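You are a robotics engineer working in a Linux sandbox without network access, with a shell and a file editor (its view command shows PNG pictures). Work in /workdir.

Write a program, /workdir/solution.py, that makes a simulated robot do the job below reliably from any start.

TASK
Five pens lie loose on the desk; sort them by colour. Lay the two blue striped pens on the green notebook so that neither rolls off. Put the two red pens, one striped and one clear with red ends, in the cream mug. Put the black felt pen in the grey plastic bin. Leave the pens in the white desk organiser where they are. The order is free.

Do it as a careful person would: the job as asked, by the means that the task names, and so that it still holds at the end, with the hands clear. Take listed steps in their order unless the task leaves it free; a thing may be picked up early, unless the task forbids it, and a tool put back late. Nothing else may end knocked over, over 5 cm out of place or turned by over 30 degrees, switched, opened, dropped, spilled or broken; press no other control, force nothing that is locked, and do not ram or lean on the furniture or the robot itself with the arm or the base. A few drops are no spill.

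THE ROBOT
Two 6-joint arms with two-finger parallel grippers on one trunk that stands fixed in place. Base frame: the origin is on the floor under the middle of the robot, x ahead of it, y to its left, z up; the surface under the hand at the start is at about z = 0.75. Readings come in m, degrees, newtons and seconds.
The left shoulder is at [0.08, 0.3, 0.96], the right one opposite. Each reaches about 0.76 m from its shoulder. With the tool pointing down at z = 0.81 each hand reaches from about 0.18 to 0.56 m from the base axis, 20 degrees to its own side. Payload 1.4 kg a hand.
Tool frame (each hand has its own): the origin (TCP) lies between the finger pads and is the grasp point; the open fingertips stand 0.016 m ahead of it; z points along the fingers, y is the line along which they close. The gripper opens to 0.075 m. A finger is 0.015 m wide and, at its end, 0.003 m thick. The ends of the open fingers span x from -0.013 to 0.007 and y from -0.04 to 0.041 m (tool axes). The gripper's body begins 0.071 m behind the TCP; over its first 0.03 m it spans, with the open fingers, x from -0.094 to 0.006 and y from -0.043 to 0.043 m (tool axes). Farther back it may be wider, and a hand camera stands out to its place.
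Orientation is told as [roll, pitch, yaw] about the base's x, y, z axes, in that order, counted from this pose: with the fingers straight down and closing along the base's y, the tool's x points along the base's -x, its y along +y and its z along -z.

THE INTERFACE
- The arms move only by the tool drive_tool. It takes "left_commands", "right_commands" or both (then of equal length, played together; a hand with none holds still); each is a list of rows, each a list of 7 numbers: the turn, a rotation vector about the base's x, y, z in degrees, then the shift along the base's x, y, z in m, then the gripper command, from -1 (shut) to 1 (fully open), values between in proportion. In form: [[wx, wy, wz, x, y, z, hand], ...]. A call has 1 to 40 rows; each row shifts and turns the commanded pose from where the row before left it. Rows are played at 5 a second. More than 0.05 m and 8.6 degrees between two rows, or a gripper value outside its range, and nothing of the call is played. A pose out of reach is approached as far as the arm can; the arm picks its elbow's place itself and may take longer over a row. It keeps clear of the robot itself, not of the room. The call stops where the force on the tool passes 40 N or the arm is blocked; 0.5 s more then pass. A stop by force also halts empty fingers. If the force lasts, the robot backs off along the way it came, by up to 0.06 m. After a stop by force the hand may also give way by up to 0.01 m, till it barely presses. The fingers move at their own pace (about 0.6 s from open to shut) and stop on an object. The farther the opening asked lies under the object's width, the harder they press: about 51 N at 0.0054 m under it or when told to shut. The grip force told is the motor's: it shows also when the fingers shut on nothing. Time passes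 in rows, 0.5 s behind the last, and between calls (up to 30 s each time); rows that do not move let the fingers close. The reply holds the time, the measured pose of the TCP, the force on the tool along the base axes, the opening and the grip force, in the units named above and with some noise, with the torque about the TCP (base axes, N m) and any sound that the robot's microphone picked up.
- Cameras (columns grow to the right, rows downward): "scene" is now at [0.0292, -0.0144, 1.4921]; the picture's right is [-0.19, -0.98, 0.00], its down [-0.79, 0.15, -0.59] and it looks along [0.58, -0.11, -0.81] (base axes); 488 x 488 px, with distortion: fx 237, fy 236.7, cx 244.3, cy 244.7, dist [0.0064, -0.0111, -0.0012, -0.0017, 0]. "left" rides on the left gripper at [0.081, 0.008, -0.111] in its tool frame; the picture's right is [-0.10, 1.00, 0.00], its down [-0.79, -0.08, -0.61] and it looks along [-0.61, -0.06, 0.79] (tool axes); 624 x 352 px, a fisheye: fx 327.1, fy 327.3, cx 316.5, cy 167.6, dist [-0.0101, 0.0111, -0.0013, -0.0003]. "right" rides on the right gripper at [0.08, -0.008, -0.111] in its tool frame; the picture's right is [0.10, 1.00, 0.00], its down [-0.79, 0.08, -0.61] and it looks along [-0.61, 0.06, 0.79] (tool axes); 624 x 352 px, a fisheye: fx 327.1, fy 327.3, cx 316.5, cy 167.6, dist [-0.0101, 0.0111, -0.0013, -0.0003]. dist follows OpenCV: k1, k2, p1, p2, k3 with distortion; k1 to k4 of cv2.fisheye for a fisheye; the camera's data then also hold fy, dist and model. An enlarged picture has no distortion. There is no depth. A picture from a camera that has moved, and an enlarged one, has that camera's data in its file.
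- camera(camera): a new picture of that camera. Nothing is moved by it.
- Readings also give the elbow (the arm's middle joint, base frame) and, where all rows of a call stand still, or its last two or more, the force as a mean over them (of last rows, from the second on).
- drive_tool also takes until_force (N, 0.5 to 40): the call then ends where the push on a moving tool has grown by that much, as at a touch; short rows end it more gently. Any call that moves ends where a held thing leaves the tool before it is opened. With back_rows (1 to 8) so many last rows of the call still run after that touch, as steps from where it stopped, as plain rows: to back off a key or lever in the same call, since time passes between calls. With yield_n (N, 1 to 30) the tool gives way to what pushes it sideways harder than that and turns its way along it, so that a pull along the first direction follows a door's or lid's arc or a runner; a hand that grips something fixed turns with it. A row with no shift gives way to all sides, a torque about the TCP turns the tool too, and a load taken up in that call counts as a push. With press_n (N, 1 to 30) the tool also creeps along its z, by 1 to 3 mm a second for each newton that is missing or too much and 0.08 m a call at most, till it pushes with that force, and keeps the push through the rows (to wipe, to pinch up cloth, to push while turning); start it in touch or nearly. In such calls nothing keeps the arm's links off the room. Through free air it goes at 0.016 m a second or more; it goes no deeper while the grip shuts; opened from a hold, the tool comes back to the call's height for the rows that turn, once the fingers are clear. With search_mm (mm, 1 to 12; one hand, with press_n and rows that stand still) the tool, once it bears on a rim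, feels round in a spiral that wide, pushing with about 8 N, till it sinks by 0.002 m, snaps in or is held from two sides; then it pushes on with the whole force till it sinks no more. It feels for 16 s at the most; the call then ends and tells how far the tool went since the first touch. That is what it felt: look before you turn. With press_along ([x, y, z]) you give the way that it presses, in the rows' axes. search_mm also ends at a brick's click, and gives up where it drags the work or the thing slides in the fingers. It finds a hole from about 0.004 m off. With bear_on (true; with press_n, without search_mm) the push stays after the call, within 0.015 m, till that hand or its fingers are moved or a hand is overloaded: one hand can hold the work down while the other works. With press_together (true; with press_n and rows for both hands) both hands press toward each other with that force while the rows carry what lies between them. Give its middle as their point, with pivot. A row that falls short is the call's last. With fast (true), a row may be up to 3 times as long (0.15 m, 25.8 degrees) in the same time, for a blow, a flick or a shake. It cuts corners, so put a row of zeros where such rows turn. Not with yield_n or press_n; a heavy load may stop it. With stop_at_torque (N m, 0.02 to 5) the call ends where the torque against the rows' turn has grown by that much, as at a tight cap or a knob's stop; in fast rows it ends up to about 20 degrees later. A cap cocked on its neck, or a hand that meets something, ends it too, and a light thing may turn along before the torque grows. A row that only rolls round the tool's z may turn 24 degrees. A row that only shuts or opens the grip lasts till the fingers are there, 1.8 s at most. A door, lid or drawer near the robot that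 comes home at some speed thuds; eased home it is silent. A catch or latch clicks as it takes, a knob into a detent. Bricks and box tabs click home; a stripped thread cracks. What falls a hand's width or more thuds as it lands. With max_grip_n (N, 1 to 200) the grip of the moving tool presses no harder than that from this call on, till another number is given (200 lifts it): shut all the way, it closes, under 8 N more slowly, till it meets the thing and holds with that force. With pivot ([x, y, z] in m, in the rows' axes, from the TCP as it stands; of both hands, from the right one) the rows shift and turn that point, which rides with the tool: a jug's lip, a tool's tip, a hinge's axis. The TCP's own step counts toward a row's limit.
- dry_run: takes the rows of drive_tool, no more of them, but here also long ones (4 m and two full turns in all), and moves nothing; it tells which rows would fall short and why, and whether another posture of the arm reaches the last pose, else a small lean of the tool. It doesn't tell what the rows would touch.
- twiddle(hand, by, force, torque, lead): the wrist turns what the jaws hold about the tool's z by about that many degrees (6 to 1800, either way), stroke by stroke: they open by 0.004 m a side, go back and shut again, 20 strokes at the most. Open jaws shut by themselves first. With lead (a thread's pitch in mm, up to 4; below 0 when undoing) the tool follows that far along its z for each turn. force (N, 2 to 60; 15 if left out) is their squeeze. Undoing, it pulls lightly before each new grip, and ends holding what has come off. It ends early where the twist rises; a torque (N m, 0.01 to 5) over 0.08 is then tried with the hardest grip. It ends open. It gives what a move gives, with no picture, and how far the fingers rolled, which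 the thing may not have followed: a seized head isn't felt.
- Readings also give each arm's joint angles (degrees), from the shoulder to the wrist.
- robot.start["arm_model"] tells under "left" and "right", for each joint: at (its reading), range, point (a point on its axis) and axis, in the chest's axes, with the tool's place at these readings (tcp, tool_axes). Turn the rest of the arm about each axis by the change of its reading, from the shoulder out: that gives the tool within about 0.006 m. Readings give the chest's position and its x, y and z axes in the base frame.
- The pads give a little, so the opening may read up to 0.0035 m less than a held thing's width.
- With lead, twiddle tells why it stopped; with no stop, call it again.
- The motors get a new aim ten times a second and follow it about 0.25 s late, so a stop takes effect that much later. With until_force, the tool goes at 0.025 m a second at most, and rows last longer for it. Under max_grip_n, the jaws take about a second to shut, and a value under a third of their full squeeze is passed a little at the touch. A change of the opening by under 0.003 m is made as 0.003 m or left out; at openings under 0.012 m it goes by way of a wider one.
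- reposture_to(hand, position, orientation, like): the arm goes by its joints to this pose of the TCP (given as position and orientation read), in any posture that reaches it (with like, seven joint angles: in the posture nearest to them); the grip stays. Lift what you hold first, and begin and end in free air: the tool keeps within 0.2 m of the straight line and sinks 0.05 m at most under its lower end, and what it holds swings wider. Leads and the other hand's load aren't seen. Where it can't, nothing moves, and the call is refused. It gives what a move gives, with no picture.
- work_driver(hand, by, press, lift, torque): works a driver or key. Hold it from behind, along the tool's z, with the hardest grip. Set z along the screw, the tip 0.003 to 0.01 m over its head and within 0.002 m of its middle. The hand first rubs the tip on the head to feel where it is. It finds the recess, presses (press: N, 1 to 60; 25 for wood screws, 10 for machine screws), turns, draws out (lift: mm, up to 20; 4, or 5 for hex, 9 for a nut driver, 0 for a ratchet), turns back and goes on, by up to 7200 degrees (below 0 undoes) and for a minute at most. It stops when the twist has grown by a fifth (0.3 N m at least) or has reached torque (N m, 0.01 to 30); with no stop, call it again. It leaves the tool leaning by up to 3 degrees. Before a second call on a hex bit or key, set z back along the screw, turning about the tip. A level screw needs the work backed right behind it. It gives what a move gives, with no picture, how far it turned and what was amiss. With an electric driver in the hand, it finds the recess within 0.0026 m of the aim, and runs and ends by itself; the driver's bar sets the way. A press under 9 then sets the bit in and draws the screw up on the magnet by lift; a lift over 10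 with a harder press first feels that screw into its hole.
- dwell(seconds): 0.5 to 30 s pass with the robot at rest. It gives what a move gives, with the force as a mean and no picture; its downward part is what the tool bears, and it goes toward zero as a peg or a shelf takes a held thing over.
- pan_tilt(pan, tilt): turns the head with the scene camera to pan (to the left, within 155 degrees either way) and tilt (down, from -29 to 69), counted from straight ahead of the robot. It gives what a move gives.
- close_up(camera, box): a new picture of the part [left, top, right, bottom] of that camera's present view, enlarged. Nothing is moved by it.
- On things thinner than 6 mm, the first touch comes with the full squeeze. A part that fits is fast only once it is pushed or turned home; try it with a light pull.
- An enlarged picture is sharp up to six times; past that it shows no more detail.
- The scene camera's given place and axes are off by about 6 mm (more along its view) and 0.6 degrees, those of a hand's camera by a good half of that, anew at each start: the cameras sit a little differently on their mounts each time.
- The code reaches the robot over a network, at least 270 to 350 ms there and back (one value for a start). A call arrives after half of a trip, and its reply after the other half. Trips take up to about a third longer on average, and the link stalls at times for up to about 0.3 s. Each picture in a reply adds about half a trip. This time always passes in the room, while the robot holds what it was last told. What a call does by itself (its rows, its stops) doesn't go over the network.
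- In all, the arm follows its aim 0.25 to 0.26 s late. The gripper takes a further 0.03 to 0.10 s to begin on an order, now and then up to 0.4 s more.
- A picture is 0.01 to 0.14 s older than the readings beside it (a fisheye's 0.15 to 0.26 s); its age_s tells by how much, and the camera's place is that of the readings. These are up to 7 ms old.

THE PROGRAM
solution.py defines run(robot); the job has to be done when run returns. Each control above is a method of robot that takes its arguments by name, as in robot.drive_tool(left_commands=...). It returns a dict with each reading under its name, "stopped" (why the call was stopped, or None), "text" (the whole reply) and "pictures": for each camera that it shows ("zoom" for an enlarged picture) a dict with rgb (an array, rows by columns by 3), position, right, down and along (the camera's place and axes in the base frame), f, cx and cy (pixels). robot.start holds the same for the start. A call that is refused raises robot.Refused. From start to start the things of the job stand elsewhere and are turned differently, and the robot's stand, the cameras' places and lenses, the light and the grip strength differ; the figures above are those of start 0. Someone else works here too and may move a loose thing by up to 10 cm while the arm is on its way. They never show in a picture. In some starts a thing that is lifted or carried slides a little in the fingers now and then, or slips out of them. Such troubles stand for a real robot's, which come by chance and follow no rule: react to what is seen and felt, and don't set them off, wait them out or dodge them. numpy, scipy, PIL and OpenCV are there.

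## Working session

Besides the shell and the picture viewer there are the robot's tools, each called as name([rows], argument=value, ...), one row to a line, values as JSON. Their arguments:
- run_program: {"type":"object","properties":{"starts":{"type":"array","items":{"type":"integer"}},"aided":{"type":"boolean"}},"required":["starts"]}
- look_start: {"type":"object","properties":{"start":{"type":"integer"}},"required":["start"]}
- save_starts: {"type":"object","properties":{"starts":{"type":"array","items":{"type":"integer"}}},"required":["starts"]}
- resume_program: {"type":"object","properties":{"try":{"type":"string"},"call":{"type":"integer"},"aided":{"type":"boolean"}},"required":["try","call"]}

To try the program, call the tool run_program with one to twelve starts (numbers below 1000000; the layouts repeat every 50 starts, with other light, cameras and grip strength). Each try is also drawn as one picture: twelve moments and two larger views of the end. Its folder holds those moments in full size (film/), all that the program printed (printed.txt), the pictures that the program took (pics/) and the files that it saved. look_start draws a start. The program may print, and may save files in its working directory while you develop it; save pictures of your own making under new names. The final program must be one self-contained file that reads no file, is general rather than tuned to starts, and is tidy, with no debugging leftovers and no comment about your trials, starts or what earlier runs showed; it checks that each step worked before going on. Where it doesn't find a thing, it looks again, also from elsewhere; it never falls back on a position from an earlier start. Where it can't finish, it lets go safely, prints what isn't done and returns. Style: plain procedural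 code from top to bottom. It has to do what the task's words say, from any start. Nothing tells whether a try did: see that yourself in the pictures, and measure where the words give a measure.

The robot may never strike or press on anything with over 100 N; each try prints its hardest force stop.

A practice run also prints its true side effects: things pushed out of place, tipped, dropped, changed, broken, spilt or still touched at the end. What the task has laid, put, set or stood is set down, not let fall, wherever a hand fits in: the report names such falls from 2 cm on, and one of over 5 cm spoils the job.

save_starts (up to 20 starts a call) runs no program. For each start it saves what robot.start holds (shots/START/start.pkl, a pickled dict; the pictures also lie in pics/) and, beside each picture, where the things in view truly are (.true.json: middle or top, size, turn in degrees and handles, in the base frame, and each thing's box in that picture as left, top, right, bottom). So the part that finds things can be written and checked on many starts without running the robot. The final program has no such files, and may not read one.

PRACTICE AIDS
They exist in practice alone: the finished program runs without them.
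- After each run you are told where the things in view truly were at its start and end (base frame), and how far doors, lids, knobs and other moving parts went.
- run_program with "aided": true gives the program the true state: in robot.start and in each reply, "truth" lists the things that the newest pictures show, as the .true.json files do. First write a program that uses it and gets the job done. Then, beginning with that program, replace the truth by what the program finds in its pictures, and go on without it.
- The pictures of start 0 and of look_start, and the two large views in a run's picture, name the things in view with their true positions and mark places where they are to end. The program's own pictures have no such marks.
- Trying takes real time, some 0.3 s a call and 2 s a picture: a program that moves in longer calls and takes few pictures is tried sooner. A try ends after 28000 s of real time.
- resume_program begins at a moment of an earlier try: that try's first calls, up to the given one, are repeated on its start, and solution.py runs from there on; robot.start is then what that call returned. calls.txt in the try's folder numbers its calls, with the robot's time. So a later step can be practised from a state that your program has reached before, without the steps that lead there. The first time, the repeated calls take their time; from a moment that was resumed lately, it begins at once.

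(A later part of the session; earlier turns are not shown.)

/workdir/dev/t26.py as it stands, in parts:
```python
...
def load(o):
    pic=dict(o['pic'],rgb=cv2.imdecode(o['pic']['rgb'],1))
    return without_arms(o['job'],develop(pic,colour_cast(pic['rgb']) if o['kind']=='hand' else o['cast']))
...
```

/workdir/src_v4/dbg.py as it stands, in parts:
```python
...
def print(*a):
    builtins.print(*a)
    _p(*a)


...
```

run_program(starts=[20,21,22,23,24,25,26,27,28,29])

```text
start 20: the program ran to its end; ended at 669 s after 335 calls; force stops 0; side effects: none; picture: runs/019_start20/film.png
truly, at the start (base frame, m): clear gel pen middle [0.417, 0.15, 0.754], turned -90.0 degrees; mug middle [0.568, 0.334, 0.797], turned 60.0 degrees; striped ballpoint pen middle [0.417, 0.09, 0.754], turned -90.0 degrees; felt pen middle [0.417, 0.03, 0.754], turned -90.0 degrees; parts bin middle [0.684, -0.03, 0.812], turned -77.0 degrees; striped ballpoint pen middle [0.417, -0.03, 0.754], turned -90.0 degrees; notebook middle [0.421, -0.307, 0.756], turned -24.0 degrees; striped ballpoint pen middle [0.417, -0.09, 0.754], turned -90.0 degrees; new sealing strip middle [0.6, -0.3, 0.754], turned -90.0 degrees; new sealing strip length middle [0.6, -0.258, 0.753], turned to 0.0 degrees (shut 0.0, open 50.0); new sealing strip length middle [0.6, -0.342, 0.753], turned to 0.0 degrees (shut 0.0, open 50.0); new sealing strip length middle [0.6, -0.216, 0.753], turned to -0.0 degrees (shut 0.0, open 50.0); new sealing strip length middle [0.6, -0.384, 0.753], turned to -0.0 degrees (shut 0.0, open 50.0); new sealing strip length middle [0.6, -0.174, 0.753], turned to -0.0 degrees (shut 0.0, open 50.0); new sealing strip length middle [0.6, -0.426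, 0.753], turned to -0.0 degrees (shut 0.0, open 50.0); steel screw dish middle [0.662, -0.215, 0.76], turned -90.0 degrees
truly, at the end (base frame, m): clear gel pen middle [0.584, 0.32, 0.826], turned -88.0 degrees; mug middle [0.568, 0.334, 0.797], turned 60.0 degrees; striped ballpoint pen middle [0.568, 0.311, 0.819], turned -155.0 degrees; felt pen middle [0.663, -0.03, 0.758], turned -75.0 degrees; parts bin middle [0.684, -0.03, 0.813], turned -77.0 degrees; striped ballpoint pen middle [0.446, -0.328, 0.767], turned -42.0 degrees; notebook middle [0.421, -0.307, 0.756], turned -24.0 degrees; striped ballpoint pen middle [0.41, -0.301, 0.767], turned -42.0 degrees; new sealing strip length middle [0.6, -0.426, 0.753], turned to -0.0 degrees (shut 0.0, open 50.0); new foam gasket middle [0.602, -0.63, 0.753], turned -90.0 degrees; new sealing strip length middle [0.6, -0.384, 0.753], turned to -0.0 degrees (shut 0.0, open 50.0); new sealing strip length middle [0.6, -0.342, 0.753], turned to 0.0 degrees (shut 0.0, open 50.0)
truly, parts that move: new sealing strip length turns from 0 (shut) to 50 (open) degrees: 0 at the start, 0 to 0 on the way, 0 at the end; new sealing strip length turns from 0 (shut) to 50 (open) degrees: 0 at the start, 0 to 0 on the way, 0 at the end; new sealing strip length turns from 0 (shut) to 50 (open) degrees: -0 at the start, -0 to -0 on the way, -0 at the end; new sealing strip length turns from 0 (shut) to 50 (open) degrees: -0 at the start, -0 to -0 on the way, -0 at the end; new sealing strip length turns from 0 (shut) to 50 (open) degrees: -0 at the start, -0 to -0 on the way, -0 at the end; new sealing strip length turns from 0 (shut) to 50 (open) degrees: -0 at the start, -0 to -0 on the way, -0 at the end; rubber sealing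 strip length turns from 0 (shut) to 50 (open) degrees: -0 at the start, -0 to -0 on the way, -0 at the end; rubber sealing strip length turns from 0 (shut) to 50 (open) degrees: 0 at the start, 0 to 0 on the way, 0 at the end
Setback: the fingers did not close on a pen
All five pens are sorted.

start 21: the program ran to its end; ended at 594 s after 313 calls; force stops 0; side effects: none; picture: runs/019_start21/film.png
truly, at the start (base frame, m): clear gel pen middle [0.367, 0.15, 0.754], turned -90.0 degrees; mug middle [0.546, 0.229, 0.797], turned 29.0 degrees; striped ballpoint pen middle [0.367, 0.09, 0.754], turned -90.0 degrees; felt pen middle [0.367, 0.03, 0.754], turned -90.0 degrees; parts bin middle [0.67, -0.024, 0.812], turned 56.0 degrees; striped ballpoint pen middle [0.367, -0.03, 0.754], turned -90.0 degrees; notebook middle [0.384, -0.268, 0.756], turned 143.0 degrees; striped ballpoint pen middle [0.367, -0.09, 0.754], turned -90.0 degrees; new sealing strip middle [0.55, -0.3, 0.754], turned -90.0 degrees; new sealing strip length middle [0.55, -0.342, 0.753], turned to 0.0 degrees (shut 0.0, open 50.0); new sealing strip length middle [0.55, -0.258, 0.753], turned to 0.0 degrees (shut 0.0, open 50.0); new sealing strip length middle [0.55, -0.384, 0.753], turned to -0.0 degrees (shut 0.0, open 50.0); new sealing strip length middle [0.55, -0.216, 0.753], turned to -0.0 degrees (shut 0.0, open 50.0); new sealing strip length middle [0.55, -0.426, 0.753], turned to -0.0 degrees (shut 0.0, open 50.0); new sealing strip length middle [0.55, -0.174, 0.753], turned to -0.0 degrees (shut 0.0, open 50.0); steel screw dish middle [0.612, -0.215, 0.76], turned -90.0 degrees
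truly, at the end (base frame, m): clear gel pen middle [0.552, 0.224, 0.825], turned -97.0 degrees; mug middle [0.546, 0.229, 0.797], turned 29.0 degrees; striped ballpoint pen middle [0.536, 0.23, 0.819], turned -50.0 degrees; felt pen middle [0.636, 0.018, 0.758], turned 16.0 degrees; parts bin middle [0.67, -0.024, 0.813], turned 56.0 degrees; striped ballpoint pen middle [0.401, -0.285, 0.767], turned -53.0 degrees; notebook middle [0.384, -0.268, 0.756], turned 143.0 degrees; striped ballpoint pen middle [0.366, -0.256, 0.767], turned -52.0 degrees; new sealing strip length middle [0.55, -0.426, 0.753], turned to -0.0 degrees (shut 0.0, open 50.0); new foam gasket middle [0.552, -0.63, 0.753], turned -90.0 degrees; new sealing strip length middle [0.55, -0.384, 0.753], turned to -0.0 degrees (shut 0.0, open 50.0); new sealing strip length middle [0.55, -0.342, 0.753], turned to 0.0 degrees (shut 0.0, open 50.0); new sealing strip middle [0.55, -0.3, 0.754], turned -90.0 degrees; round mouse mat middle [0.617, 0.618, 0.751], turned -90.0 degrees; pink mouse middle [0.629, 0.655, 0.769], turned -8.0 degrees; pink mouse left button middle [0.62, 0.689, 0.774], slid to -0.0 (shut 0.0, open 0.001)
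truly, parts that move: new sealing strip length turns from 0 (shut) to 50 (open) degrees: 0 at the start, 0 to 0 on the way, 0 at the end; new sealing strip length turns from 0 (shut) to 50 (open) degrees: 0 at the start, 0 to 0 on the way, 0 at the end; new sealing strip length turns from 0 (shut) to 50 (open) degrees: -0 at the start, -0 to -0 on the way, -0 at the end; new sealing strip length turns from 0 (shut) to 50 (open) degrees: -0 at the start, -0 to -0 on the way, -0 at the end; new sealing strip length turns from 0 (shut) to 50 (open) degrees: -0 at the start, -0 to -0 on the way, -0 at the end; new sealing strip length turns from 0 (shut) to 50 (open) degrees: -0 at the start, -0 to -0 on the way, -0 at the end; pink mouse rear side button slides from 0 (shut) to 1 (open) mm: -0 at the start, -0 to -0 on the way, -0 at the end; pink mouse front side button slides from 0 (shut) to 1 (open) mm: -0 at the start, -0 to -0 on the way, -0 at the end
Setback: the blue pen is no longer under the hand
All five pens are sorted.

start 22: the program ran to its end; ended at 638 s after 314 calls; force stops 0; side effects: none; picture: runs/019_start22/film.png
truly, at the start (base frame, m): clear gel pen middle [0.367, 0.15, 0.754], turned -90.0 degrees; mug middle [0.613, 0.192, 0.797], turned -12.0 degrees; striped ballpoint pen middle [0.367, 0.09, 0.754], turned -90.0 degrees; felt pen middle [0.367, 0.03, 0.754], turned -90.0 degrees; parts bin middle [0.578, 0.028, 0.812], turned -83.0 degrees; striped ballpoint pen middle [0.367, -0.03, 0.754], turned -90.0 degrees; notebook middle [0.375, -0.296, 0.756], turned -103.0 degrees; striped ballpoint pen middle [0.367, -0.09, 0.754], turned -90.0 degrees; new sealing strip middle [0.55, -0.3, 0.754], turned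 -90.0 degrees; new sealing strip length middle [0.55, -0.258, 0.753], turned to 0.0 degrees (shut 0.0, open 50.0); new sealing strip length middle [0.55, -0.342, 0.753], turned to 0.0 degrees (shut 0.0, open 50.0); new sealing strip length middle [0.55, -0.216, 0.753], turned to -0.0 degrees (shut 0.0, open 50.0); new sealing strip length middle [0.55, -0.384, 0.753], turned to -0.0 degrees (shut 0.0, open 50.0); new sealing strip length middle [0.55, -0.426, 0.753], turned to -0.0 degrees (shut 0.0, open 50.0); steel screw dish middle [0.612, -0.215, 0.76], turned -90.0 degrees; power lead connector middle [0.66, -0.32, 0.755], turned 0.0 degrees
truly, at the end (base frame, m): clear gel pen middle [0.585, 0.18, 0.819], turned -76.0 degrees; mug middle [0.613, 0.192, 0.797], turned -12.0 degrees; striped ballpoint pen middle [0.599, 0.186, 0.817], turned -15.0 degrees; felt pen middle [0.554, 0.019, 0.758], turned -85.0 degrees; parts bin middle [0.578, 0.028, 0.813], turned -83.0 degrees; striped ballpoint pen middle [0.388, -0.274, 0.767], turned -118.0 degrees; notebook middle [0.374, -0.297, 0.756], turned -103.0 degrees; striped ballpoint pen middle [0.368, -0.316, 0.767], turned -117.0 degrees; new sealing strip length middle [0.55, -0.426, 0.753], turned to -0.0 degrees (shut 0.0, open 50.0); new foam gasket middle [0.552, -0.63, 0.753], turned -90.0 degrees; new sealing strip length middle [0.55, -0.384, 0.753], turned to -0.0 degrees (shut 0.0, open 50.0); new sealing strip length middle [0.55, -0.342, 0.753], turned to 0.0 degrees (shut 0.0, open 50.0); new sealing strip middle [0.55, -0.3, 0.754], turned -90.0 degrees; round mouse mat middle [0.617, 0.618, 0.751], turned -90.0 degrees; pink mouse middle [0.629, 0.655, 0.769], turned -8.0 degrees; new sealing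 strip length middle [0.55, -0.258, 0.753], turned to 0.0 degrees (shut 0.0, open 50.0)
truly, parts that move: new sealing strip length turns from 0 (shut) to 50 (open) degrees: 0 at the start, 0 to 0 on the way, 0 at the end; new sealing strip length turns from 0 (shut) to 50 (open) degrees: 0 at the start, 0 to 0 on the way, 0 at the end; new sealing strip length turns from 0 (shut) to 50 (open) degrees: -0 at the start, -0 to -0 on the way, -0 at the end; new sealing strip length turns from 0 (shut) to 50 (open) degrees: -0 at the start, -0 to -0 on the way, -0 at the end; new sealing strip length turns from 0 (shut) to 50 (open) degrees: -0 at the start, -0 to -0 on the way, -0 at the end; new sealing strip length turns from 0 (shut) to 50 (open) degrees: -0 at the start, -0 to -0 on the way, -0 at the end; pink mouse rear side button slides from 0 (shut) to 1 (open) mm: -0 at the start, -0 to -0 on the way, -0 at the end; pink mouse front side button slides from 0 (shut) to 1 (open) mm: -0 at the start, -0 to -0 on the way, -0 at the end
Setback: the red pen is no longer under the hand
All five pens are sorted.

start 23: the program ran to its end; ended at 608 s after 304 calls; force stops 0; side effects: none; picture: runs/019_start23/film.png
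truly, at the start (base frame, m): clear gel pen middle [0.317, 0.15, 0.754], turned -90.0 degrees; mug middle [0.541, 0.274, 0.797], turned -51.0 degrees; striped ballpoint pen middle [0.317, 0.09, 0.754], turned -90.0 degrees; felt pen middle [0.317, 0.03, 0.754], turned -90.0 degrees; parts bin middle [0.629, 0.017, 0.812], turned 77.0 degrees; striped ballpoint pen middle [0.317, -0.03, 0.754], turned -90.0 degrees; notebook middle [0.335, -0.351, 0.756], turned -41.0 degrees; striped ballpoint pen middle [0.317, -0.09, 0.754], turned -90.0 degrees; new sealing strip middle [0.5, -0.3, 0.754], turned -90.0 degrees; new sealing strip length middle [0.5, -0.258, 0.753], turned to 0.0 degrees (shut 0.0, open 50.0); new sealing strip length middle [0.5, -0.342, 0.753], turned to 0.0 degrees (shut 0.0, open 50.0); new sealing strip length middle [0.5, -0.216, 0.753], turned to -0.0 degrees (shut 0.0, open 50.0); new sealing strip length middle [0.5, -0.384, 0.753], turned to -0.0 degrees (shut 0.0, open 50.0); new sealing strip length middle [0.5, -0.174, 0.753], turned to -0.0 degrees (shut 0.0, open 50.0); new sealing strip length middle [0.5, -0.426, 0.753], turned to -0.0 degrees (shut 0.0, open 50.0); steel screw dish middle [0.562, -0.215, 0.76], turned -90.0 degrees
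truly, at the end (base frame, m): clear gel pen middle [0.548, 0.298, 0.824], turned -45.0 degrees; mug middle [0.541, 0.274, 0.797], turned -51.0 degrees; striped ballpoint pen middle [0.535, 0.299, 0.819], turned -52.0 degrees; felt pen middle [0.654, 0.001, 0.758], turned -88.0 degrees; parts bin middle [0.629, 0.017, 0.813], turned 77.0 degrees; striped ballpoint pen middle [0.358, -0.36, 0.767], turned -53.0 degrees; notebook middle [0.335, -0.352, 0.756], turned -40.0 degrees; striped ballpoint pen middle [0.324, -0.33, 0.767], turned -52.0 degrees; new sealing strip length middle [0.5, -0.426, 0.753], turned to -0.0 degrees (shut 0.0, open 50.0); new foam gasket middle [0.502, -0.63, 0.753], turned -90.0 degrees; new sealing strip length middle [0.5, -0.384, 0.753], turned to -0.0 degrees (shut 0.0, open 50.0); new sealing strip length middle [0.5, -0.342, 0.753], turned to 0.0 degrees (shut 0.0, open 50.0); round mouse mat middle [0.567, 0.618, 0.751], turned -90.0 degrees; new sealing strip middle [0.5, -0.3, 0.754], turned -90.0 degrees; pink mouse middle [0.579, 0.655, 0.769], turned -8.0 degrees; pink mouse left button middle [0.57, 0.689, 0.774], slid to -0.0 (shut 0.0, open 0.001)
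truly, parts that move: new sealing strip length turns from 0 (shut) to 50 (open) degrees: 0 at the start, 0 to 0 on the way, 0 at the end; new sealing strip length turns from 0 (shut) to 50 (open) degrees: 0 at the start, 0 to 0 on the way, 0 at the end; new sealing strip length turns from 0 (shut) to 50 (open) degrees: -0 at the start, -0 to -0 on the way, -0 at the end; new sealing strip length turns from 0 (shut) to 50 (open) degrees: -0 at the start, -0 to -0 on the way, -0 at the end; new sealing strip length turns from 0 (shut) to 50 (open) degrees: -0 at the start, -0 to -0 on the way, -0 at the end; new sealing strip length turns from 0 (shut) to 50 (open) degrees: -0 at the start, -0 to -0 on the way, -0 at the end; pink mouse left button slides from 0 (shut) to 1 (open) mm: -0 at the start, -0 to -0 on the way, -0 at the end; pink mouse right button slides from 0 (shut) to 1 (open) mm: -0 at the start, -0 to -0 on the way, -0 at the end
Setback: the red pen is not where it was
All five pens are sorted.

start 24: the program ran to its end; ended at 577 s after 275 calls; force stops 0; side effects: none; picture: runs/019_start24/film.png
truly, at the start (base frame, m): clear gel pen middle [0.367, 0.2, 0.754], turned -90.0 degrees; mug middle [0.546, 0.26, 0.797], turned -147.0 degrees; striped ballpoint pen middle [0.367, 0.14, 0.754], turned -90.0 degrees; felt pen middle [0.367, 0.08, 0.754], turned -90.0 degrees; parts bin middle [0.576, 0.079, 0.812], turned 85.0 degrees; striped ballpoint pen middle [0.367, 0.02, 0.754], turned -90.0 degrees; notebook middle [0.425, -0.176, 0.756], turned 11.0 degrees; striped ballpoint pen middle [0.367, -0.04, 0.754], turned -90.0 degrees; new sealing strip length middle [0.55, -0.292, 0.753], turned to 0.0 degrees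 (shut 0.0, open 50.0); new sealing strip length middle [0.55, -0.334, 0.753], turned to -0.0 degrees (shut 0.0, open 50.0); new sealing strip middle [0.55, -0.25, 0.754], turned -90.0 degrees; new sealing strip length middle [0.55, -0.376, 0.753], turned to -0.0 degrees (shut 0.0, open 50.0); new sealing strip length middle [0.55, -0.208, 0.753], turned to 0.0 degrees (shut 0.0, open 50.0); new sealing strip length middle [0.55, -0.166, 0.753], turned to -0.0 degrees (shut 0.0, open 50.0); new sealing strip length middle [0.55, -0.124, 0.753], turned to -0.0 degrees (shut 0.0, open 50.0); steel screw dish middle [0.612, -0.165, 0.76], turned -90.0 degrees
truly, at the end (base frame, m): clear gel pen middle [0.554, 0.261, 0.817], turned 150.0 degrees; mug middle [0.546, 0.26, 0.797], turned -147.0 degrees; striped ballpoint pen middle [0.549, 0.272, 0.817], turned 136.0 degrees; felt pen middle [0.594, 0.066, 0.758], turned -114.0 degrees; parts bin middle [0.576, 0.08, 0.813], turned 85.0 degrees; striped ballpoint pen middle [0.448, -0.165, 0.767], turned 21.0 degrees; notebook middle [0.425, -0.176, 0.756], turned 11.0 degrees; striped ballpoint pen middle [0.405, -0.178, 0.767], turned 22.0 degrees; new foam gasket middle [0.552, -0.58, 0.753], turned -90.0 degrees; new sealing strip length middle [0.55, -0.376, 0.753], turned to -0.0 degrees (shut 0.0, open 50.0); new sealing strip length middle [0.55, -0.334, 0.753], turned to -0.0 degrees (shut 0.0, open 50.0); new sealing strip length middle [0.55, -0.292, 0.753], turned to 0.0 degrees (shut 0.0, open 50.0)
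truly, parts that move: new sealing strip length turns from 0 (shut) to 50 (open) degrees: 0 at the start, 0 to 0 on the way, 0 at the end; new sealing strip length turns from 0 (shut) to 50 (open) degrees: -0 at the start, -0 to -0 on the way, -0 at the end; new sealing strip length turns from 0 (shut) to 50 (open) degrees: -0 at the start, -0 to -0 on the way, -0 at the end; new sealing strip length turns from 0 (shut) to 50 (open) degrees: 0 at the start, 0 to 0 on the way, 0 at the end; new sealing strip length turns from 0 (shut) to 50 (open) degrees: -0 at the start, -0 to -0 on the way, -0 at the end; new sealing strip length turns from 0 (shut) to 50 (open) degrees: -0 at the start, -0 to -0 on the way, -0 at the end; pink mouse rear side button slides from 0 (shut) to 1 (open) mm: -0 at the start, -0 to -0 on the way, -0 at the end; rubber sealing strip length turns from 0 (shut) to 50 (open) degrees: -0 at the start, -0 to -0 on the way, 0 at the end
All five pens are sorted.

start 25: the program ran to its end; ended at 630 s after 304 calls; force stops 0; side effects: none; picture: runs/019_start25/film.png
truly, at the start (base frame, m): clear gel pen middle [0.367, 0.2, 0.754], turned -90.0 degrees; mug middle [0.535, 0.253, 0.797], turned 117.0 degrees; striped ballpoint pen middle [0.367, 0.14, 0.754], turned -90.0 degrees; felt pen middle [0.367, 0.08, 0.754], turned -90.0 degrees; parts bin middle [0.641, 0.052, 0.812], turned 84.0 degrees; striped ballpoint pen middle [0.367, 0.02, 0.754], turned -90.0 degrees; notebook middle [0.406, -0.294, 0.756], turned -160.0 degrees; striped ballpoint pen middle [0.367, -0.04, 0.754], turned -90.0 degrees; new sealing strip length middle [0.55, -0.292, 0.753], turned to 0.0 degrees (shut 0.0, open 50.0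); new sealing strip length middle [0.55, -0.334, 0.753], turned to -0.0 degrees (shut 0.0, open 50.0); new sealing strip middle [0.55, -0.25, 0.754], turned -90.0 degrees; new sealing strip length middle [0.55, -0.376, 0.753], turned to -0.0 degrees (shut 0.0, open 50.0); new sealing strip length middle [0.55, -0.208, 0.753], turned to 0.0 degrees (shut 0.0, open 50.0); new sealing strip length middle [0.55, -0.166, 0.753], turned to -0.0 degrees (shut 0.0, open 50.0); new sealing strip length middle [0.55, -0.124, 0.753], turned to -0.0 degrees (shut 0.0, open 50.0); steel screw dish middle [0.612, -0.165, 0.76], turned -90.0 degrees
truly, at the end (base frame, m): clear gel pen middle [0.538, 0.228, 0.817], turned 125.0 degrees; mug middle [0.535, 0.253, 0.797], turned 117.0 degrees; striped ballpoint pen middle [0.555, 0.225, 0.83], turned -115.0 degrees; felt pen middle [0.669, 0.037, 0.758], turned -80.0 degrees; parts bin middle [0.641, 0.052, 0.813], turned 84.0 degrees; striped ballpoint pen middle [0.426, -0.287, 0.767], turned 8.0 degrees; notebook middle [0.406, -0.294, 0.756], turned -160.0 degrees; striped ballpoint pen middle [0.384, -0.298, 0.767], turned 9.0 degrees; new foam gasket middle [0.552, -0.58, 0.753], turned -90.0 degrees; new sealing strip length middle [0.55, -0.376, 0.753], turned to -0.0 degrees (shut 0.0, open 50.0); new sealing strip length middle [0.55, -0.334, 0.753], turned to -0.0 degrees (shut 0.0, open 50.0); new sealing strip length middle [0.55, -0.292, 0.753], turned to 0.0 degrees (shut 0.0, open 50.0)
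truly, parts that move: new sealing strip length turns from 0 (shut) to 50 (open) degrees: 0 at the start, 0 to 0 on the way, 0 at the end; new sealing strip length turns from 0 (shut) to 50 (open) degrees: -0 at the start, -0 to -0 on the way, -0 at the end; new sealing strip length turns from 0 (shut) to 50 (open) degrees: -0 at the start, -0 to -0 on the way, -0 at the end; new sealing strip length turns from 0 (shut) to 50 (open) degrees: 0 at the start, 0 to 0 on the way, 0 at the end; new sealing strip length turns from 0 (shut) to 50 (open) degrees: -0 at the start, -0 to -0 on the way, -0 at the end; new sealing strip length turns from 0 (shut) to 50 (open) degrees: -0 at the start, -0 to -0 on the way, -0 at the end; pink mouse rear side button slides from 0 (shut) to 1 (open) mm: -0 at the start, -0 to -0 on the way, -0 at the end; rubber sealing strip length turns from 0 (shut) to 50 (open) degrees: -0 at the start, -0 to -0 on the way, -0 at the end
Setback: the blue pen is not where it was
All five pens are sorted.

start 26: the program ran to its end; ended at 582 s after 287 calls; force stops 0; side effects: none; picture: runs/019_start26/film.png
truly, at the start (base frame, m): clear gel pen middle [0.417, 0.1, 0.754], turned -90.0 degrees; mug middle [0.598, 0.125, 0.797], turned -173.0 degrees; striped ballpoint pen middle [0.417, 0.04, 0.754], turned -90.0 degrees; felt pen middle [0.417, -0.02, 0.754], turned -90.0 degrees; parts bin middle [0.658, -0.054, 0.812], turned -90.0 degrees; striped ballpoint pen middle [0.417, -0.08, 0.754], turned -90.0 degrees; notebook middle [0.433, -0.303, 0.756], turned -36.0 degrees; striped ballpoint pen middle [0.417, -0.14, 0.754], turned -90.0 degrees; new sealing strip length middle [0.6, -0.308, 0.753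], turned to 0.0 degrees (shut 0.0, open 50.0); new sealing strip length middle [0.6, -0.266, 0.753], turned to -0.0 degrees (shut 0.0, open 50.0); new sealing strip middle [0.6, -0.35, 0.754], turned -90.0 degrees; new sealing strip length middle [0.6, -0.224, 0.753], turned to -0.0 degrees (shut 0.0, open 50.0); new sealing strip length middle [0.6, -0.392, 0.753], turned to 0.0 degrees (shut 0.0, open 50.0); new sealing strip length middle [0.6, -0.434, 0.753], turned to -0.0 degrees (shut 0.0, open 50.0); steel screw dish middle [0.662, -0.265, 0.76], turned -90.0 degrees; new sealing strip length middle [0.6, -0.476, 0.753], turned to -0.0 degrees (shut 0.0, open 50.0)
truly, at the end (base frame, m): clear gel pen middle [0.599, 0.125, 0.818], turned -27.0 degrees; mug middle [0.598, 0.125, 0.797], turned -173.0 degrees; striped ballpoint pen middle [0.611, 0.118, 0.817], turned 11.0 degrees; felt pen middle [0.636, -0.048, 0.758], turned -89.0 degrees; parts bin middle [0.658, -0.054, 0.813], turned -90.0 degrees; striped ballpoint pen middle [0.46, -0.31, 0.767], turned -20.0 degrees; notebook middle [0.433, -0.303, 0.756], turned -36.0 degrees; striped ballpoint pen middle [0.42, -0.29, 0.767], turned -20.0 degrees; new sealing strip length middle [0.6, -0.476, 0.753], turned to -0.0 degrees (shut 0.0, open 50.0); new sealing strip length middle [0.6, -0.434, 0.753], turned to -0.0 degrees (shut 0.0, open 50.0); new sealing strip length middle [0.6, -0.392, 0.753], turned to 0.0 degrees (shut 0.0, open 50.0); new foam gasket middle [0.602, -0.68, 0.753], turned -90.0 degrees; new sealing strip middle [0.6, -0.35, 0.754], turned -90.0 degrees
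truly, parts that move: new sealing strip length turns from 0 (shut) to 50 (open) degrees: 0 at the start, 0 to 0 on the way, 0 at the end; new sealing strip length turns from 0 (shut) to 50 (open) degrees: -0 at the start, -0 to -0 on the way, -0 at the end; new sealing strip length turns from 0 (shut) to 50 (open) degrees: -0 at the start, -0 to -0 on the way, -0 at the end; new sealing strip length turns from 0 (shut) to 50 (open) degrees: 0 at the start, 0 to 0 on the way, 0 at the end; new sealing strip length turns from 0 (shut) to 50 (open) degrees: -0 at the start, -0 to -0 on the way, -0 at the end; new sealing strip length turns from 0 (shut) to 50 (open) degrees: -0 at the start, -0 to -0 on the way, -0 at the end; rubber sealing strip length turns from 0 (shut) to 50 (open) degrees: 0 at the start, 0 to 0 on the way, 0 at the end; rubber sealing strip length turns from 0 (shut) to 50 (open) degrees: 0.2 at the start, 0.2 to 0.2 on the way, 0.2 at the end
All five pens are sorted.

start 27: the program ran to its end; ended at 596 s after 294 calls; force stops 0; side effects: none; picture: runs/019_start27/film.png
truly, at the start (base frame, m): clear gel pen middle [0.417, 0.15, 0.754], turned -90.0 degrees; mug middle [0.679, 0.268, 0.797], turned -95.0 degrees; striped ballpoint pen middle [0.417, 0.09, 0.754], turned -90.0 degrees; felt pen middle [0.417, 0.03, 0.754], turned -90.0 degrees; parts bin middle [0.707, -0.001, 0.812], turned 108.0 degrees; striped ballpoint pen middle [0.417, -0.03, 0.754], turned -90.0 degrees; notebook middle [0.441, -0.298, 0.756], turned 65.0 degrees; striped ballpoint pen middle [0.417, -0.09, 0.754], turned -90.0 degrees; new sealing strip middle [0.6, -0.3, 0.754], turned -90.0 degrees; new sealing strip length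 middle [0.6, -0.342, 0.753], turned to 0.0 degrees (shut 0.0, open 50.0); new sealing strip length middle [0.6, -0.258, 0.753], turned to 0.0 degrees (shut 0.0, open 50.0); new sealing strip length middle [0.6, -0.384, 0.753], turned to -0.0 degrees (shut 0.0, open 50.0); new sealing strip length middle [0.6, -0.216, 0.753], turned to -0.0 degrees (shut 0.0, open 50.0); new sealing strip length middle [0.6, -0.426, 0.753], turned to -0.0 degrees (shut 0.0, open 50.0); new sealing strip length middle [0.6, -0.174, 0.753], turned to -0.0 degrees (shut 0.0, open 50.0); steel screw dish middle [0.662, -0.215, 0.76], turned -90.0 degrees
truly, at the end (base frame, m): clear gel pen middle [0.696, 0.301, 0.825], turned -52.0 degrees; mug middle [0.679, 0.268, 0.797], turned -95.0 degrees; striped ballpoint pen middle [0.693, 0.282, 0.819], turned -114.0 degrees; felt pen middle [0.631, -0.087, 0.825], turned -114.0 degrees; parts bin middle [0.707, -0.001, 0.813], turned 108.0 degrees; striped ballpoint pen middle [0.456, -0.276, 0.767], turned -124.0 degrees; notebook middle [0.441, -0.299, 0.756], turned 65.0 degrees; striped ballpoint pen middle [0.432, -0.315, 0.767], turned -123.0 degrees; new sealing strip length middle [0.6, -0.426, 0.753], turned to -0.0 degrees (shut 0.0, open 50.0); new foam gasket middle [0.602, -0.63, 0.753], turned -90.0 degrees; new sealing strip length middle [0.6, -0.384, 0.753], turned to -0.0 degrees (shut 0.0, open 50.0)
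truly, parts that move: new sealing strip length turns from 0 (shut) to 50 (open) degrees: 0 at the start, 0 to 0 on the way, 0 at the end; new sealing strip length turns from 0 (shut) to 50 (open) degrees: 0 at the start, 0 to 0 on the way, 0 at the end; new sealing strip length turns from 0 (shut) to 50 (open) degrees: -0 at the start, -0 to -0 on the way, -0 at the end; new sealing strip length turns from 0 (shut) to 50 (open) degrees: -0 at the start, -0 to -0 on the way, -0 at the end; new sealing strip length turns from 0 (shut) to 50 (open) degrees: -0 at the start, -0 to -0 on the way, -0 at the end; new sealing strip length turns from 0 (shut) to 50 (open) degrees: -0 at the start, -0 to -0 on the way, -0 at the end; rubber sealing strip length turns from 0 (shut) to 50 (open) degrees: -0 at the start, -0 to -0 on the way, -0 at the end; rubber sealing strip length turns from 0 (shut) to 50 (open) degrees: 0 at the start, 0 to 0 on the way, 0 at the end
All five pens are sorted.

start 28: the program ran to its end; ended at 561 s after 288 calls; force stops 0; side effects: none; picture: runs/019_start28/film.png
truly, at the start (base frame, m): clear gel pen middle [0.367, 0.2, 0.754], turned -90.0 degrees; mug middle [0.607, 0.33, 0.797], turned 71.0 degrees; striped ballpoint pen middle [0.367, 0.14, 0.754], turned -90.0 degrees; felt pen middle [0.367, 0.08, 0.754], turned -90.0 degrees; parts bin middle [0.577, 0.036, 0.812], turned 4.0 degrees; striped ballpoint pen middle [0.367, 0.02, 0.754], turned -90.0 degrees; notebook middle [0.396, -0.243, 0.756], turned 134.0 degrees; striped ballpoint pen middle [0.367, -0.04, 0.754], turned -90.0 degrees; new sealing strip length middle [0.55, -0.292, 0.753], turned to 0.0 degrees (shut 0.0, open 50.0);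 new sealing strip length middle [0.55, -0.334, 0.753], turned to -0.0 degrees (shut 0.0, open 50.0); new sealing strip middle [0.55, -0.25, 0.754], turned -90.0 degrees; new sealing strip length middle [0.55, -0.376, 0.753], turned to -0.0 degrees (shut 0.0, open 50.0); new sealing strip length middle [0.55, -0.208, 0.753], turned to 0.0 degrees (shut 0.0, open 50.0); new sealing strip length middle [0.55, -0.166, 0.753], turned to -0.0 degrees (shut 0.0, open 50.0); new sealing strip length middle [0.55, -0.124, 0.753], turned to -0.0 degrees (shut 0.0, open 50.0); steel screw dish middle [0.612, -0.165, 0.76], turned -90.0 degrees
truly, at the end (base frame, m): clear gel pen middle [0.625, 0.313, 0.827], turned -96.0 degrees; mug middle [0.607, 0.33, 0.797], turned 71.0 degrees; striped ballpoint pen middle [0.612, 0.317, 0.819], turned -107.0 degrees; felt pen middle [0.601, 0.033, 0.758], turned -3.0 degrees; parts bin middle [0.576, 0.036, 0.812], turned 4.0 degrees; striped ballpoint pen middle [0.411, -0.26, 0.767], turned -52.0 degrees; notebook middle [0.396, -0.243, 0.756], turned 134.0 degrees; striped ballpoint pen middle [0.385, -0.222, 0.767], turned -52.0 degrees; new foam gasket middle [0.552, -0.58, 0.753], turned -90.0 degrees; new sealing strip length middle [0.55, -0.376, 0.753], turned to -0.0 degrees (shut 0.0, open 50.0); new sealing strip length middle [0.55, -0.334, 0.753], turned to -0.0 degrees (shut 0.0, open 50.0); new sealing strip length middle [0.55, -0.292, 0.753], turned to 0.0 degrees (shut 0.0, open 50.0); round mouse mat middle [0.617, 0.668, 0.751], turned -90.0 degrees
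truly, parts that move: new sealing strip length turns from 0 (shut) to 50 (open) degrees: 0 at the start, 0 to 0 on the way, 0 at the end; new sealing strip length turns from 0 (shut) to 50 (open) degrees: -0 at the start, -0 to -0 on the way, -0 at the end; new sealing strip length turns from 0 (shut) to 50 (open) degrees: -0 at the start, -0 to -0 on the way, -0 at the end; new sealing strip length turns from 0 (shut) to 50 (open) degrees: 0 at the start, 0 to 0 on the way, 0 at the end; new sealing strip length turns from 0 (shut) to 50 (open) degrees: -0 at the start, -0 to -0 on the way, -0 at the end; new sealing strip length turns from 0 (shut) to 50 (open) degrees: -0 at the start, -0 to -0 on the way, -0 at the end; pink mouse rear side button slides from 0 (shut) to 1 (open) mm: -0 at the start, -0 to -0 on the way, -0 at the end; new sealing strip length turns from 0 (shut) to 50 (open) degrees: -0 at the start, -0 to -0 on the way, -0 at the end
All five pens are sorted.

start 29: the program ran to its end; ended at 555 s after 285 calls; force stops 0; side effects: none; picture: runs/019_start29/film.png
truly, at the start (base frame, m): clear gel pen middle [0.417, 0.2, 0.754], turned -90.0 degrees; mug middle [0.592, 0.304, 0.797], turned -10.0 degrees; striped ballpoint pen middle [0.417, 0.14, 0.754], turned -90.0 degrees; felt pen middle [0.417, 0.08, 0.754], turned -90.0 degrees; parts bin middle [0.668, 0.055, 0.812], turned 76.0 degrees; striped ballpoint pen middle [0.417, 0.02, 0.754], turned -90.0 degrees; notebook middle [0.425, -0.166, 0.756], turned 105.0 degrees; striped ballpoint pen middle [0.417, -0.04, 0.754], turned -90.0 degrees; new sealing strip length middle [0.6, -0.292, 0.753], turned to 0.0 degrees (shut 0.0, open 50.0); new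 sealing strip length middle [0.6, -0.334, 0.753], turned to -0.0 degrees (shut 0.0, open 50.0); new sealing strip middle [0.6, -0.25, 0.754], turned -90.0 degrees; new sealing strip length middle [0.6, -0.376, 0.753], turned to -0.0 degrees (shut 0.0, open 50.0); new sealing strip length middle [0.6, -0.208, 0.753], turned to 0.0 degrees (shut 0.0, open 50.0); new sealing strip length middle [0.6, -0.166, 0.753], turned to -0.0 degrees (shut 0.0, open 50.0); new sealing strip length middle [0.6, -0.124, 0.753], turned to -0.0 degrees (shut 0.0, open 50.0); steel screw dish middle [0.662, -0.165, 0.76], turned -90.0 degrees
truly, at the end (base frame, m): clear gel pen middle [0.591, 0.307, 0.82], turned -72.0 degrees; mug middle [0.592, 0.304, 0.797], turned -10.0 degrees; striped ballpoint pen middle [0.583, 0.316, 0.819], turned -110.0 degrees; felt pen middle [0.66, 0.05, 0.758], turned -105.0 degrees; parts bin middle [0.668, 0.055, 0.813], turned 76.0 degrees; striped ballpoint pen middle [0.414, -0.142, 0.767], turned -56.0 degrees; notebook middle [0.425, -0.166, 0.756], turned 105.0 degrees; striped ballpoint pen middle [0.434, -0.183, 0.767], turned -57.0 degrees; new foam gasket middle [0.602, -0.58, 0.753], turned -90.0 degrees; new sealing strip length middle [0.6, -0.376, 0.753], turned to -0.0 degrees (shut 0.0, open 50.0)
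truly, parts that move: new sealing strip length turns from 0 (shut) to 50 (open) degrees: 0 at the start, 0 to 0 on the way, 0 at the end; new sealing strip length turns from 0 (shut) to 50 (open) degrees: -0 at the start, -0 to -0 on the way, -0 at the end; new sealing strip length turns from 0 (shut) to 50 (open) degrees: -0 at the start, -0 to -0 on the way, -0 at the end; new sealing strip length turns from 0 (shut) to 50 (open) degrees: 0 at the start, 0 to 0 on the way, 0 at the end; new sealing strip length turns from 0 (shut) to 50 (open) degrees: -0 at the start, -0 to -0 on the way, -0 at the end; new sealing strip length turns from 0 (shut) to 50 (open) degrees: -0 at the start, -0 to -0 on the way, -0 at the end; new sealing strip length turns from 0 (shut) to 50 (open) degrees: -0 at the start, -0 to -0 on the way, -0 at the end; rubber sealing strip length turns from 0 (shut) to 50 (open) degrees: 0.2 at the start, -0 to 0.2 on the way, -0 at the end
All five pens are sorted.
```

```bash
cd /workdir && cat > dev/chk.py <<'EOF'
import numpy as np
# start: reds, mug(x,y,yaw), felt, bin, blues (x,y,z,yaw), notebook
D={20:([(.584,.32,.826),(.568,.311,.819)],(.568,.334,60),(.663,-.03,.758),(.684,-.03,-77),[(.446,-.328,.767,-42),(.41,-.301,.767,-42)],(.421,-.307,-24)),
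21:([(.552,.224,.825),(.536,.23,.819)],(.546,.229,29),(.636,.018,.758),(.67,-.024,56),[(.401,-.285,.767,-53),(.366,-.256,.767,-52)],(.384,-.268,143)),
22:([(.585,.18,.819),(.599,.186,.817)],(.613,.192,-12),(.554,.019,.758),(.578,.028,-83),[(.388,-.274,.767,-118),(.368,-.316,.767,-117)],(.374,-.297,-103)),
23:([(.548,.298,.824),(.535,.299,.819)],(.541,.274,-51),(.654,.001,.758),(.629,.017,77),[(.358,-.36,.767,-53),(.324,-.33,.767,-52)],(.335,-.352,-40)),
24:([(.554,.261,.817),(.549,.272,.817)],(.546,.26,-147),(.594,.066,.758),(.576,.08,85),[(.448,-.165,.767,21),(.405,-.178,.767,22)],(.425,-.176,11)),
25:([(.538,.228,.817),(.555,.225,.83)],(.535,.253,117),(.669,.037,.758),(.641,.052,84),[(.426,-.287,.767,8),(.384,-.298,.767,9)],(.406,-.294,-160)),
26:([(.599,.125,.818),(.611,.118,.817)],(.598,.125,-173),(.636,-.048,.758),(.658,-.054,-90),[(.46,-.31,.767,-20),(.42,-.29,.767,-20)],(.433,-.303,-36)),
27:([(.696,.301,.825),(.693,.282,.819)],(.679,.268,-95),(.631,-.087,.825),(.707,-.001,108),[(.456,-.276,.767,-124),(.432,-.315,.767,-123)],(.441,-.299,65)),
28:([(.625,.313,.827),(.612,.317,.819)],(.607,.33,71),(.601,.033,.758),(.576,.036,4),[(.411,-.26,.767,-52),(.385,-.222,.767,-52)],(.396,-.243,134)),
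29:([(.591,.307,.82),(.583,.316,.819)],(.592,.304,-10),(.66,.05,.758),(.668,.055,76),[(.414,-.142,.767,-56),(.434,-.183,.767,-57)],(.425,-.166,105))}
h=lambda a:np.array([np.cos(np.radians(a)),np.sin(np.radians(a))])
loc=lambda p,c,a:np.array([(np.array(p[:2])-c[:2])@h(a),(np.array(p[:2])-c[:2])@h(a+90)])
for s,(r,m,f,b,bl,n) in D.items():
    c=np.array(m[:2])-.019*h(m[2])
    print(s,'red off mug axis mm',[round(1000*np.linalg.norm(np.array(p[:2])-c)) for p in r],'| felt margin in bin',(1000*([.1175,.075]-abs(loc(f,b,b[2]-90)))).round(),
      '| blue end margins',[round(1000*min(([.105,.0765]-abs(loc(np.array(p[:2])+k*.073*h(p[3]+90),n,n[2]+90))).min() for k in(-1,1))) for p in bl])
EOF
python3 dev/chk.py; ls runs/019_start27 runs/019_start27/film
```

```text
20 red off mug axis mm [26, 12] | felt margin in bin [97. 70.] | blue end margins [23, 35]
21 red off mug axis mm [23, 12] | felt margin in bin [66. 59.] | blue end margins [31, 33]
22 red off mug axis mm [19, 11] | felt margin in bin [93. 69.] | blue end margins [26, 33]
23 red off mug axis mm [21, 12] | felt margin in bin [90. 65.] | blue end margins [25, 24]
24 red off mug axis mm [12, 13] | felt margin in bin [98. 63.] | blue end margins [27, 31]
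25 red off mug axis mm [10, 16] | felt margin in bin [88. 63.] | blue end margins [33, 30]
26 red off mug axis mm [18, 11] | felt margin in bin [95. 69.] | blue end margins [25, 32]
27 red off mug axis mm [21, 13] | felt margin in bin [19. 17.] | blue end margins [29, 31]
28 red off mug axis mm [24, 12] | felt margin in bin [113.  50.] | blue end margins [31, 26]
29 red off mug axis mm [18, 13] | felt margin in bin [111.  68.] | blue end margins [27, 31]
runs/019_start27:
calls.txt
film
film.png
pics
printed.txt
solution.py

runs/019_start27/film:
00_0s.png
01_21s.png
02_46s.png
03_71s.png
04_101s.png
05_132s.png
06_181s.png
07_227s.png
08_303s.png
09_374s.png
10_471s.png
11_596s.png
```

View /workdir/runs/019_start27/film.png

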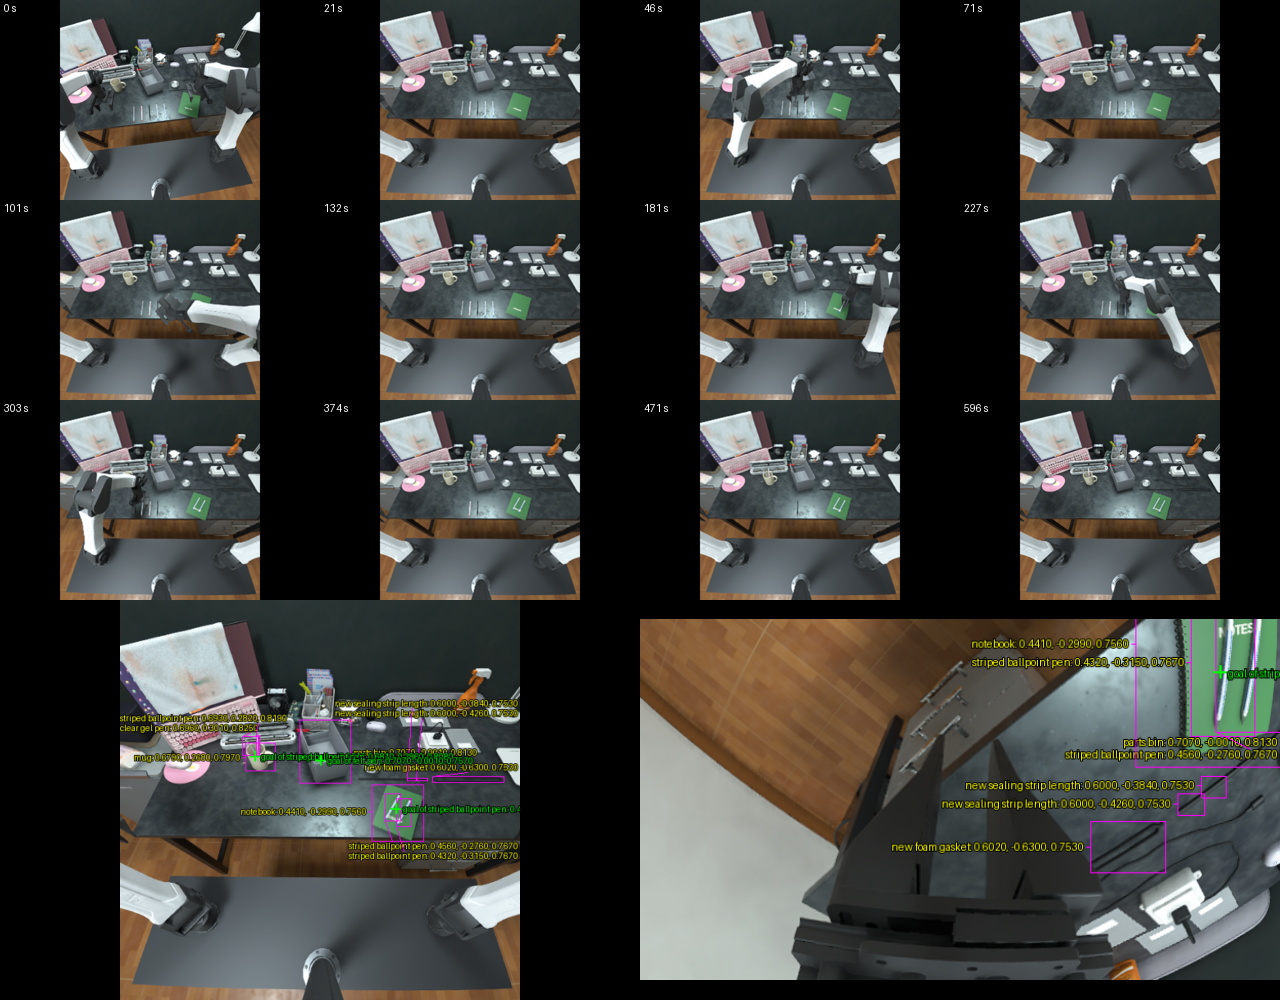

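```bash
cd /workdir && ls runs/019_start20/pics | grep png | tail -12; sed -n 1,3p runs/019_start20/calls.txt | cut -c1-200; cat runs/019_start20/pics/$(ls runs/019_start20/pics | grep json | tail -1) | cut -c1-400; for s in 20 21 22 23 24 25 26 27 28 29; do echo $s $(grep -ci "left the tool\|thud" runs/019_start$s/calls.txt); done; cmp solution.py runs/019_start20/solution.py && echo same
```

```text
358_zoom.png
371_zoom.png
372_zoom.png
373_zoom.png
374_zoom.png
376_zoom.png
377_zoom.png
378_zoom.png
379_zoom.png
380_zoom.png
381_zoom.png
382_zoom.png
1 1.5 s drive_tool
2 4.4 s drive_tool
3 6.0 s drive_tool
{"position": [0.0261, -0.0, 1.4871], "right": [-0.0005, -1.0, 0.0], "down": [-0.8475, 0.0004, -0.5309], "along": [0.5309, -0.0002, -0.8475], "f": 1379.6, "cx": 202.9, "cy": 464.9, "age_s": 0.042}
20 0
21 0
22 0
23 0
24 0
25 0
26 0
27 0
28 0
29 0
same
```

```bash
cd /workdir && cat > dev/endsheet.py <<'EOF'
import sys,glob,json,numpy as np,cv2
sys.path.insert(0,'dev')
import io,contextlib
with contextlib.redirect_stdout(io.StringIO()):
    from chk import D
def proj(j,p):
    v=np.array([j['right'],j['down'],j['along']])@(np.array(p)-j['position'])
    return v[:2]/v[2]*j['f']+[j['cx'],j['cy']],j['f']/v[2]
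tiles=[]
for s,(r,m,f,b,bl,n) in D.items():
    fs=sorted(glob.glob(f'runs/019_start{s}/pics/*_zoom.png'))[-7:]
    row=[]
    for p,half in ((*n[:2],.76),.13),((*m[:2],.83),.10),((*b[:2],.81),.15):
        best=None
        for fn in fs:
            j=json.load(open(fn[:-4]+'.json')); im=cv2.imread(fn); c,k=proj(j,p)
            d=np.linalg.norm(c-np.array(im.shape[1::-1])/2)
            if best is None or d<best[0]: best=(d,im,c,k)
        _,im,c,k=best
        row.append(cv2.resize(cv2.getRectSubPix(im,(int(2*half*k),)*2,tuple(map(float,c))),(220,220)))
    t=np.hstack(row); cv2.putText(t,str(s),(4,22),0,.8,(0,255,255),2); tiles.append(t)
cv2.imwrite('dev/ends.png',np.vstack([np.hstack(tiles[i:i+2]) for i in range(0,10,2)]))
EOF
python3 dev/endsheet.py; for s in 20 21 22 23 25; do echo $s: $(ls runs/019_start$s/pics | grep png | sed 's/_zoom.png/z/;s/_left.png/L/;s/_right.png/R/;s/_scene.png/S/' | tr '\n' ' ' | cut -c1-700); done
```

```text
20: 000L 000R 000S 007S 008z 009z 010z 011z 012z 013z 015z 017z 018z 020z 021z 022z 026L 030L 034L 038L 042L 046L 052R 056R 060R 064R 068R 072R 075z 076z 077z 078z 079z 081z 082z 083z 087R 094R 110z 128z 129z 130z 131z 132z 133z 134z 135z 137z 141R 148R 165z 183z 184z 185z 186z 188z 189z 190z 191z 192z 193z 194z 198L 203L 221z 237z 238z 239z 240z 241z 242z 243z 244z 245z 247z 248z 252L 259L 276z 277z 278z 279z 280z 282z 283z 284z 285z 289L 309z 327z 328z 329z 330z 331z 332z 333z 334z 335z 336z 340R 346R 358z 371z 372z 373z 374z 376z 377z 378z 379z 380z 381z 382z
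21: 000L 000R 000S 007S 008z 009z 010z 011z 012z 013z 014z 016z 017z 019z 020z 024L 028L 031L 035L 039L 043L 049R 053R 057R 061R 065R 069R 072z 073z 074z 075z 076z 078z 079z 083R 090R 098z 099z 100z 101z 103z 104z 105z 109R 114R 132z 150z 151z 152z 153z 154z 155z 156z 158z 161R 167R 184z 201z 202z 203z 204z 206z 207z 208z 209z 213L 218L 234z 250z 251z 252z 253z 254z 255z 256z 257z 258z 262L 269L 282z 296z 297z 298z 299z 300z 301z 302z 303z 304z 305z 306z 310L 317L 331z 348z 349z 350z 351z 352z 353z 354z 355z 356z
22: 000L 000R 000S 007S 008z 009z 010z 011z 012z 013z 014z 016z 017z 018z 020z 024L 028L 031L 035L 039L 044L 050R 054R 058R 062R 066R 070R 073z 074z 075z 076z 077z 079z 080z 084R 090R 106z 124z 125z 126z 127z 128z 130z 131z 132z 136R 141R 157z 175z 176z 177z 178z 179z 181z 182z 186R 192R 200z 201z 202z 203z 204z 205z 206z 210L 215L 229z 249z 250z 251z 252z 253z 254z 255z 256z 260L 267L 284z 304z 305z 306z 307z 308z 310z 311z 312z 316L 321L 333z 352z 353z 354z 355z 356z 357z 358z 359z
23: 000L 000R 000S 007S 008z 009z 010z 011z 012z 013z 014z 016z 017z 019z 020z 024L 028L 031L 035L 039L 043L 049R 053R 057R 061R 065R 069R 072z 073z 074z 075z 076z 078z 079z 083R 089R 105z 123z 124z 125z 126z 127z 129z 130z 131z 135R 140R 156z 176z 177z 179z 180z 181z 182z 183z 184z 188L 191L 194L 202z 203z 204z 205z 206z 207z 208z 209z 213L 219L 233z 247z 248z 249z 250z 252z 253z 254z 255z 256z 260L 265L 280z 297z 298z 299z 300z 301z 302z 303z 304z 305z 309L 314L 326z 340z 341z 343z 344z 345z 346z 347z
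25: 000L 000R 000S 007S 008z 009z 010z 011z 012z 013z 015z 017z 018z 020z 021z 025L 029L 033L 037L 041L 045L 051R 055R 059R 063R 067R 071R 074z 075z 076z 077z 078z 080z 081z 085R 088R 092R 100z 101z 102z 103z 105z 106z 107z 111R 116R 135z 152z 153z 154z 155z 156z 158z 159z 160z 164R 170R 186z 205z 206z 207z 208z 209z 210z 211z 212z 216R 221R 236z 254z 255z 256z 257z 258z 259z 260z 261z 262z 266L 271L 285z 299z 300z 301z 302z 303z 304z 305z 306z 307z 311L 316L 327z 343z 344z 345z 346z 347z 348z 349z
```

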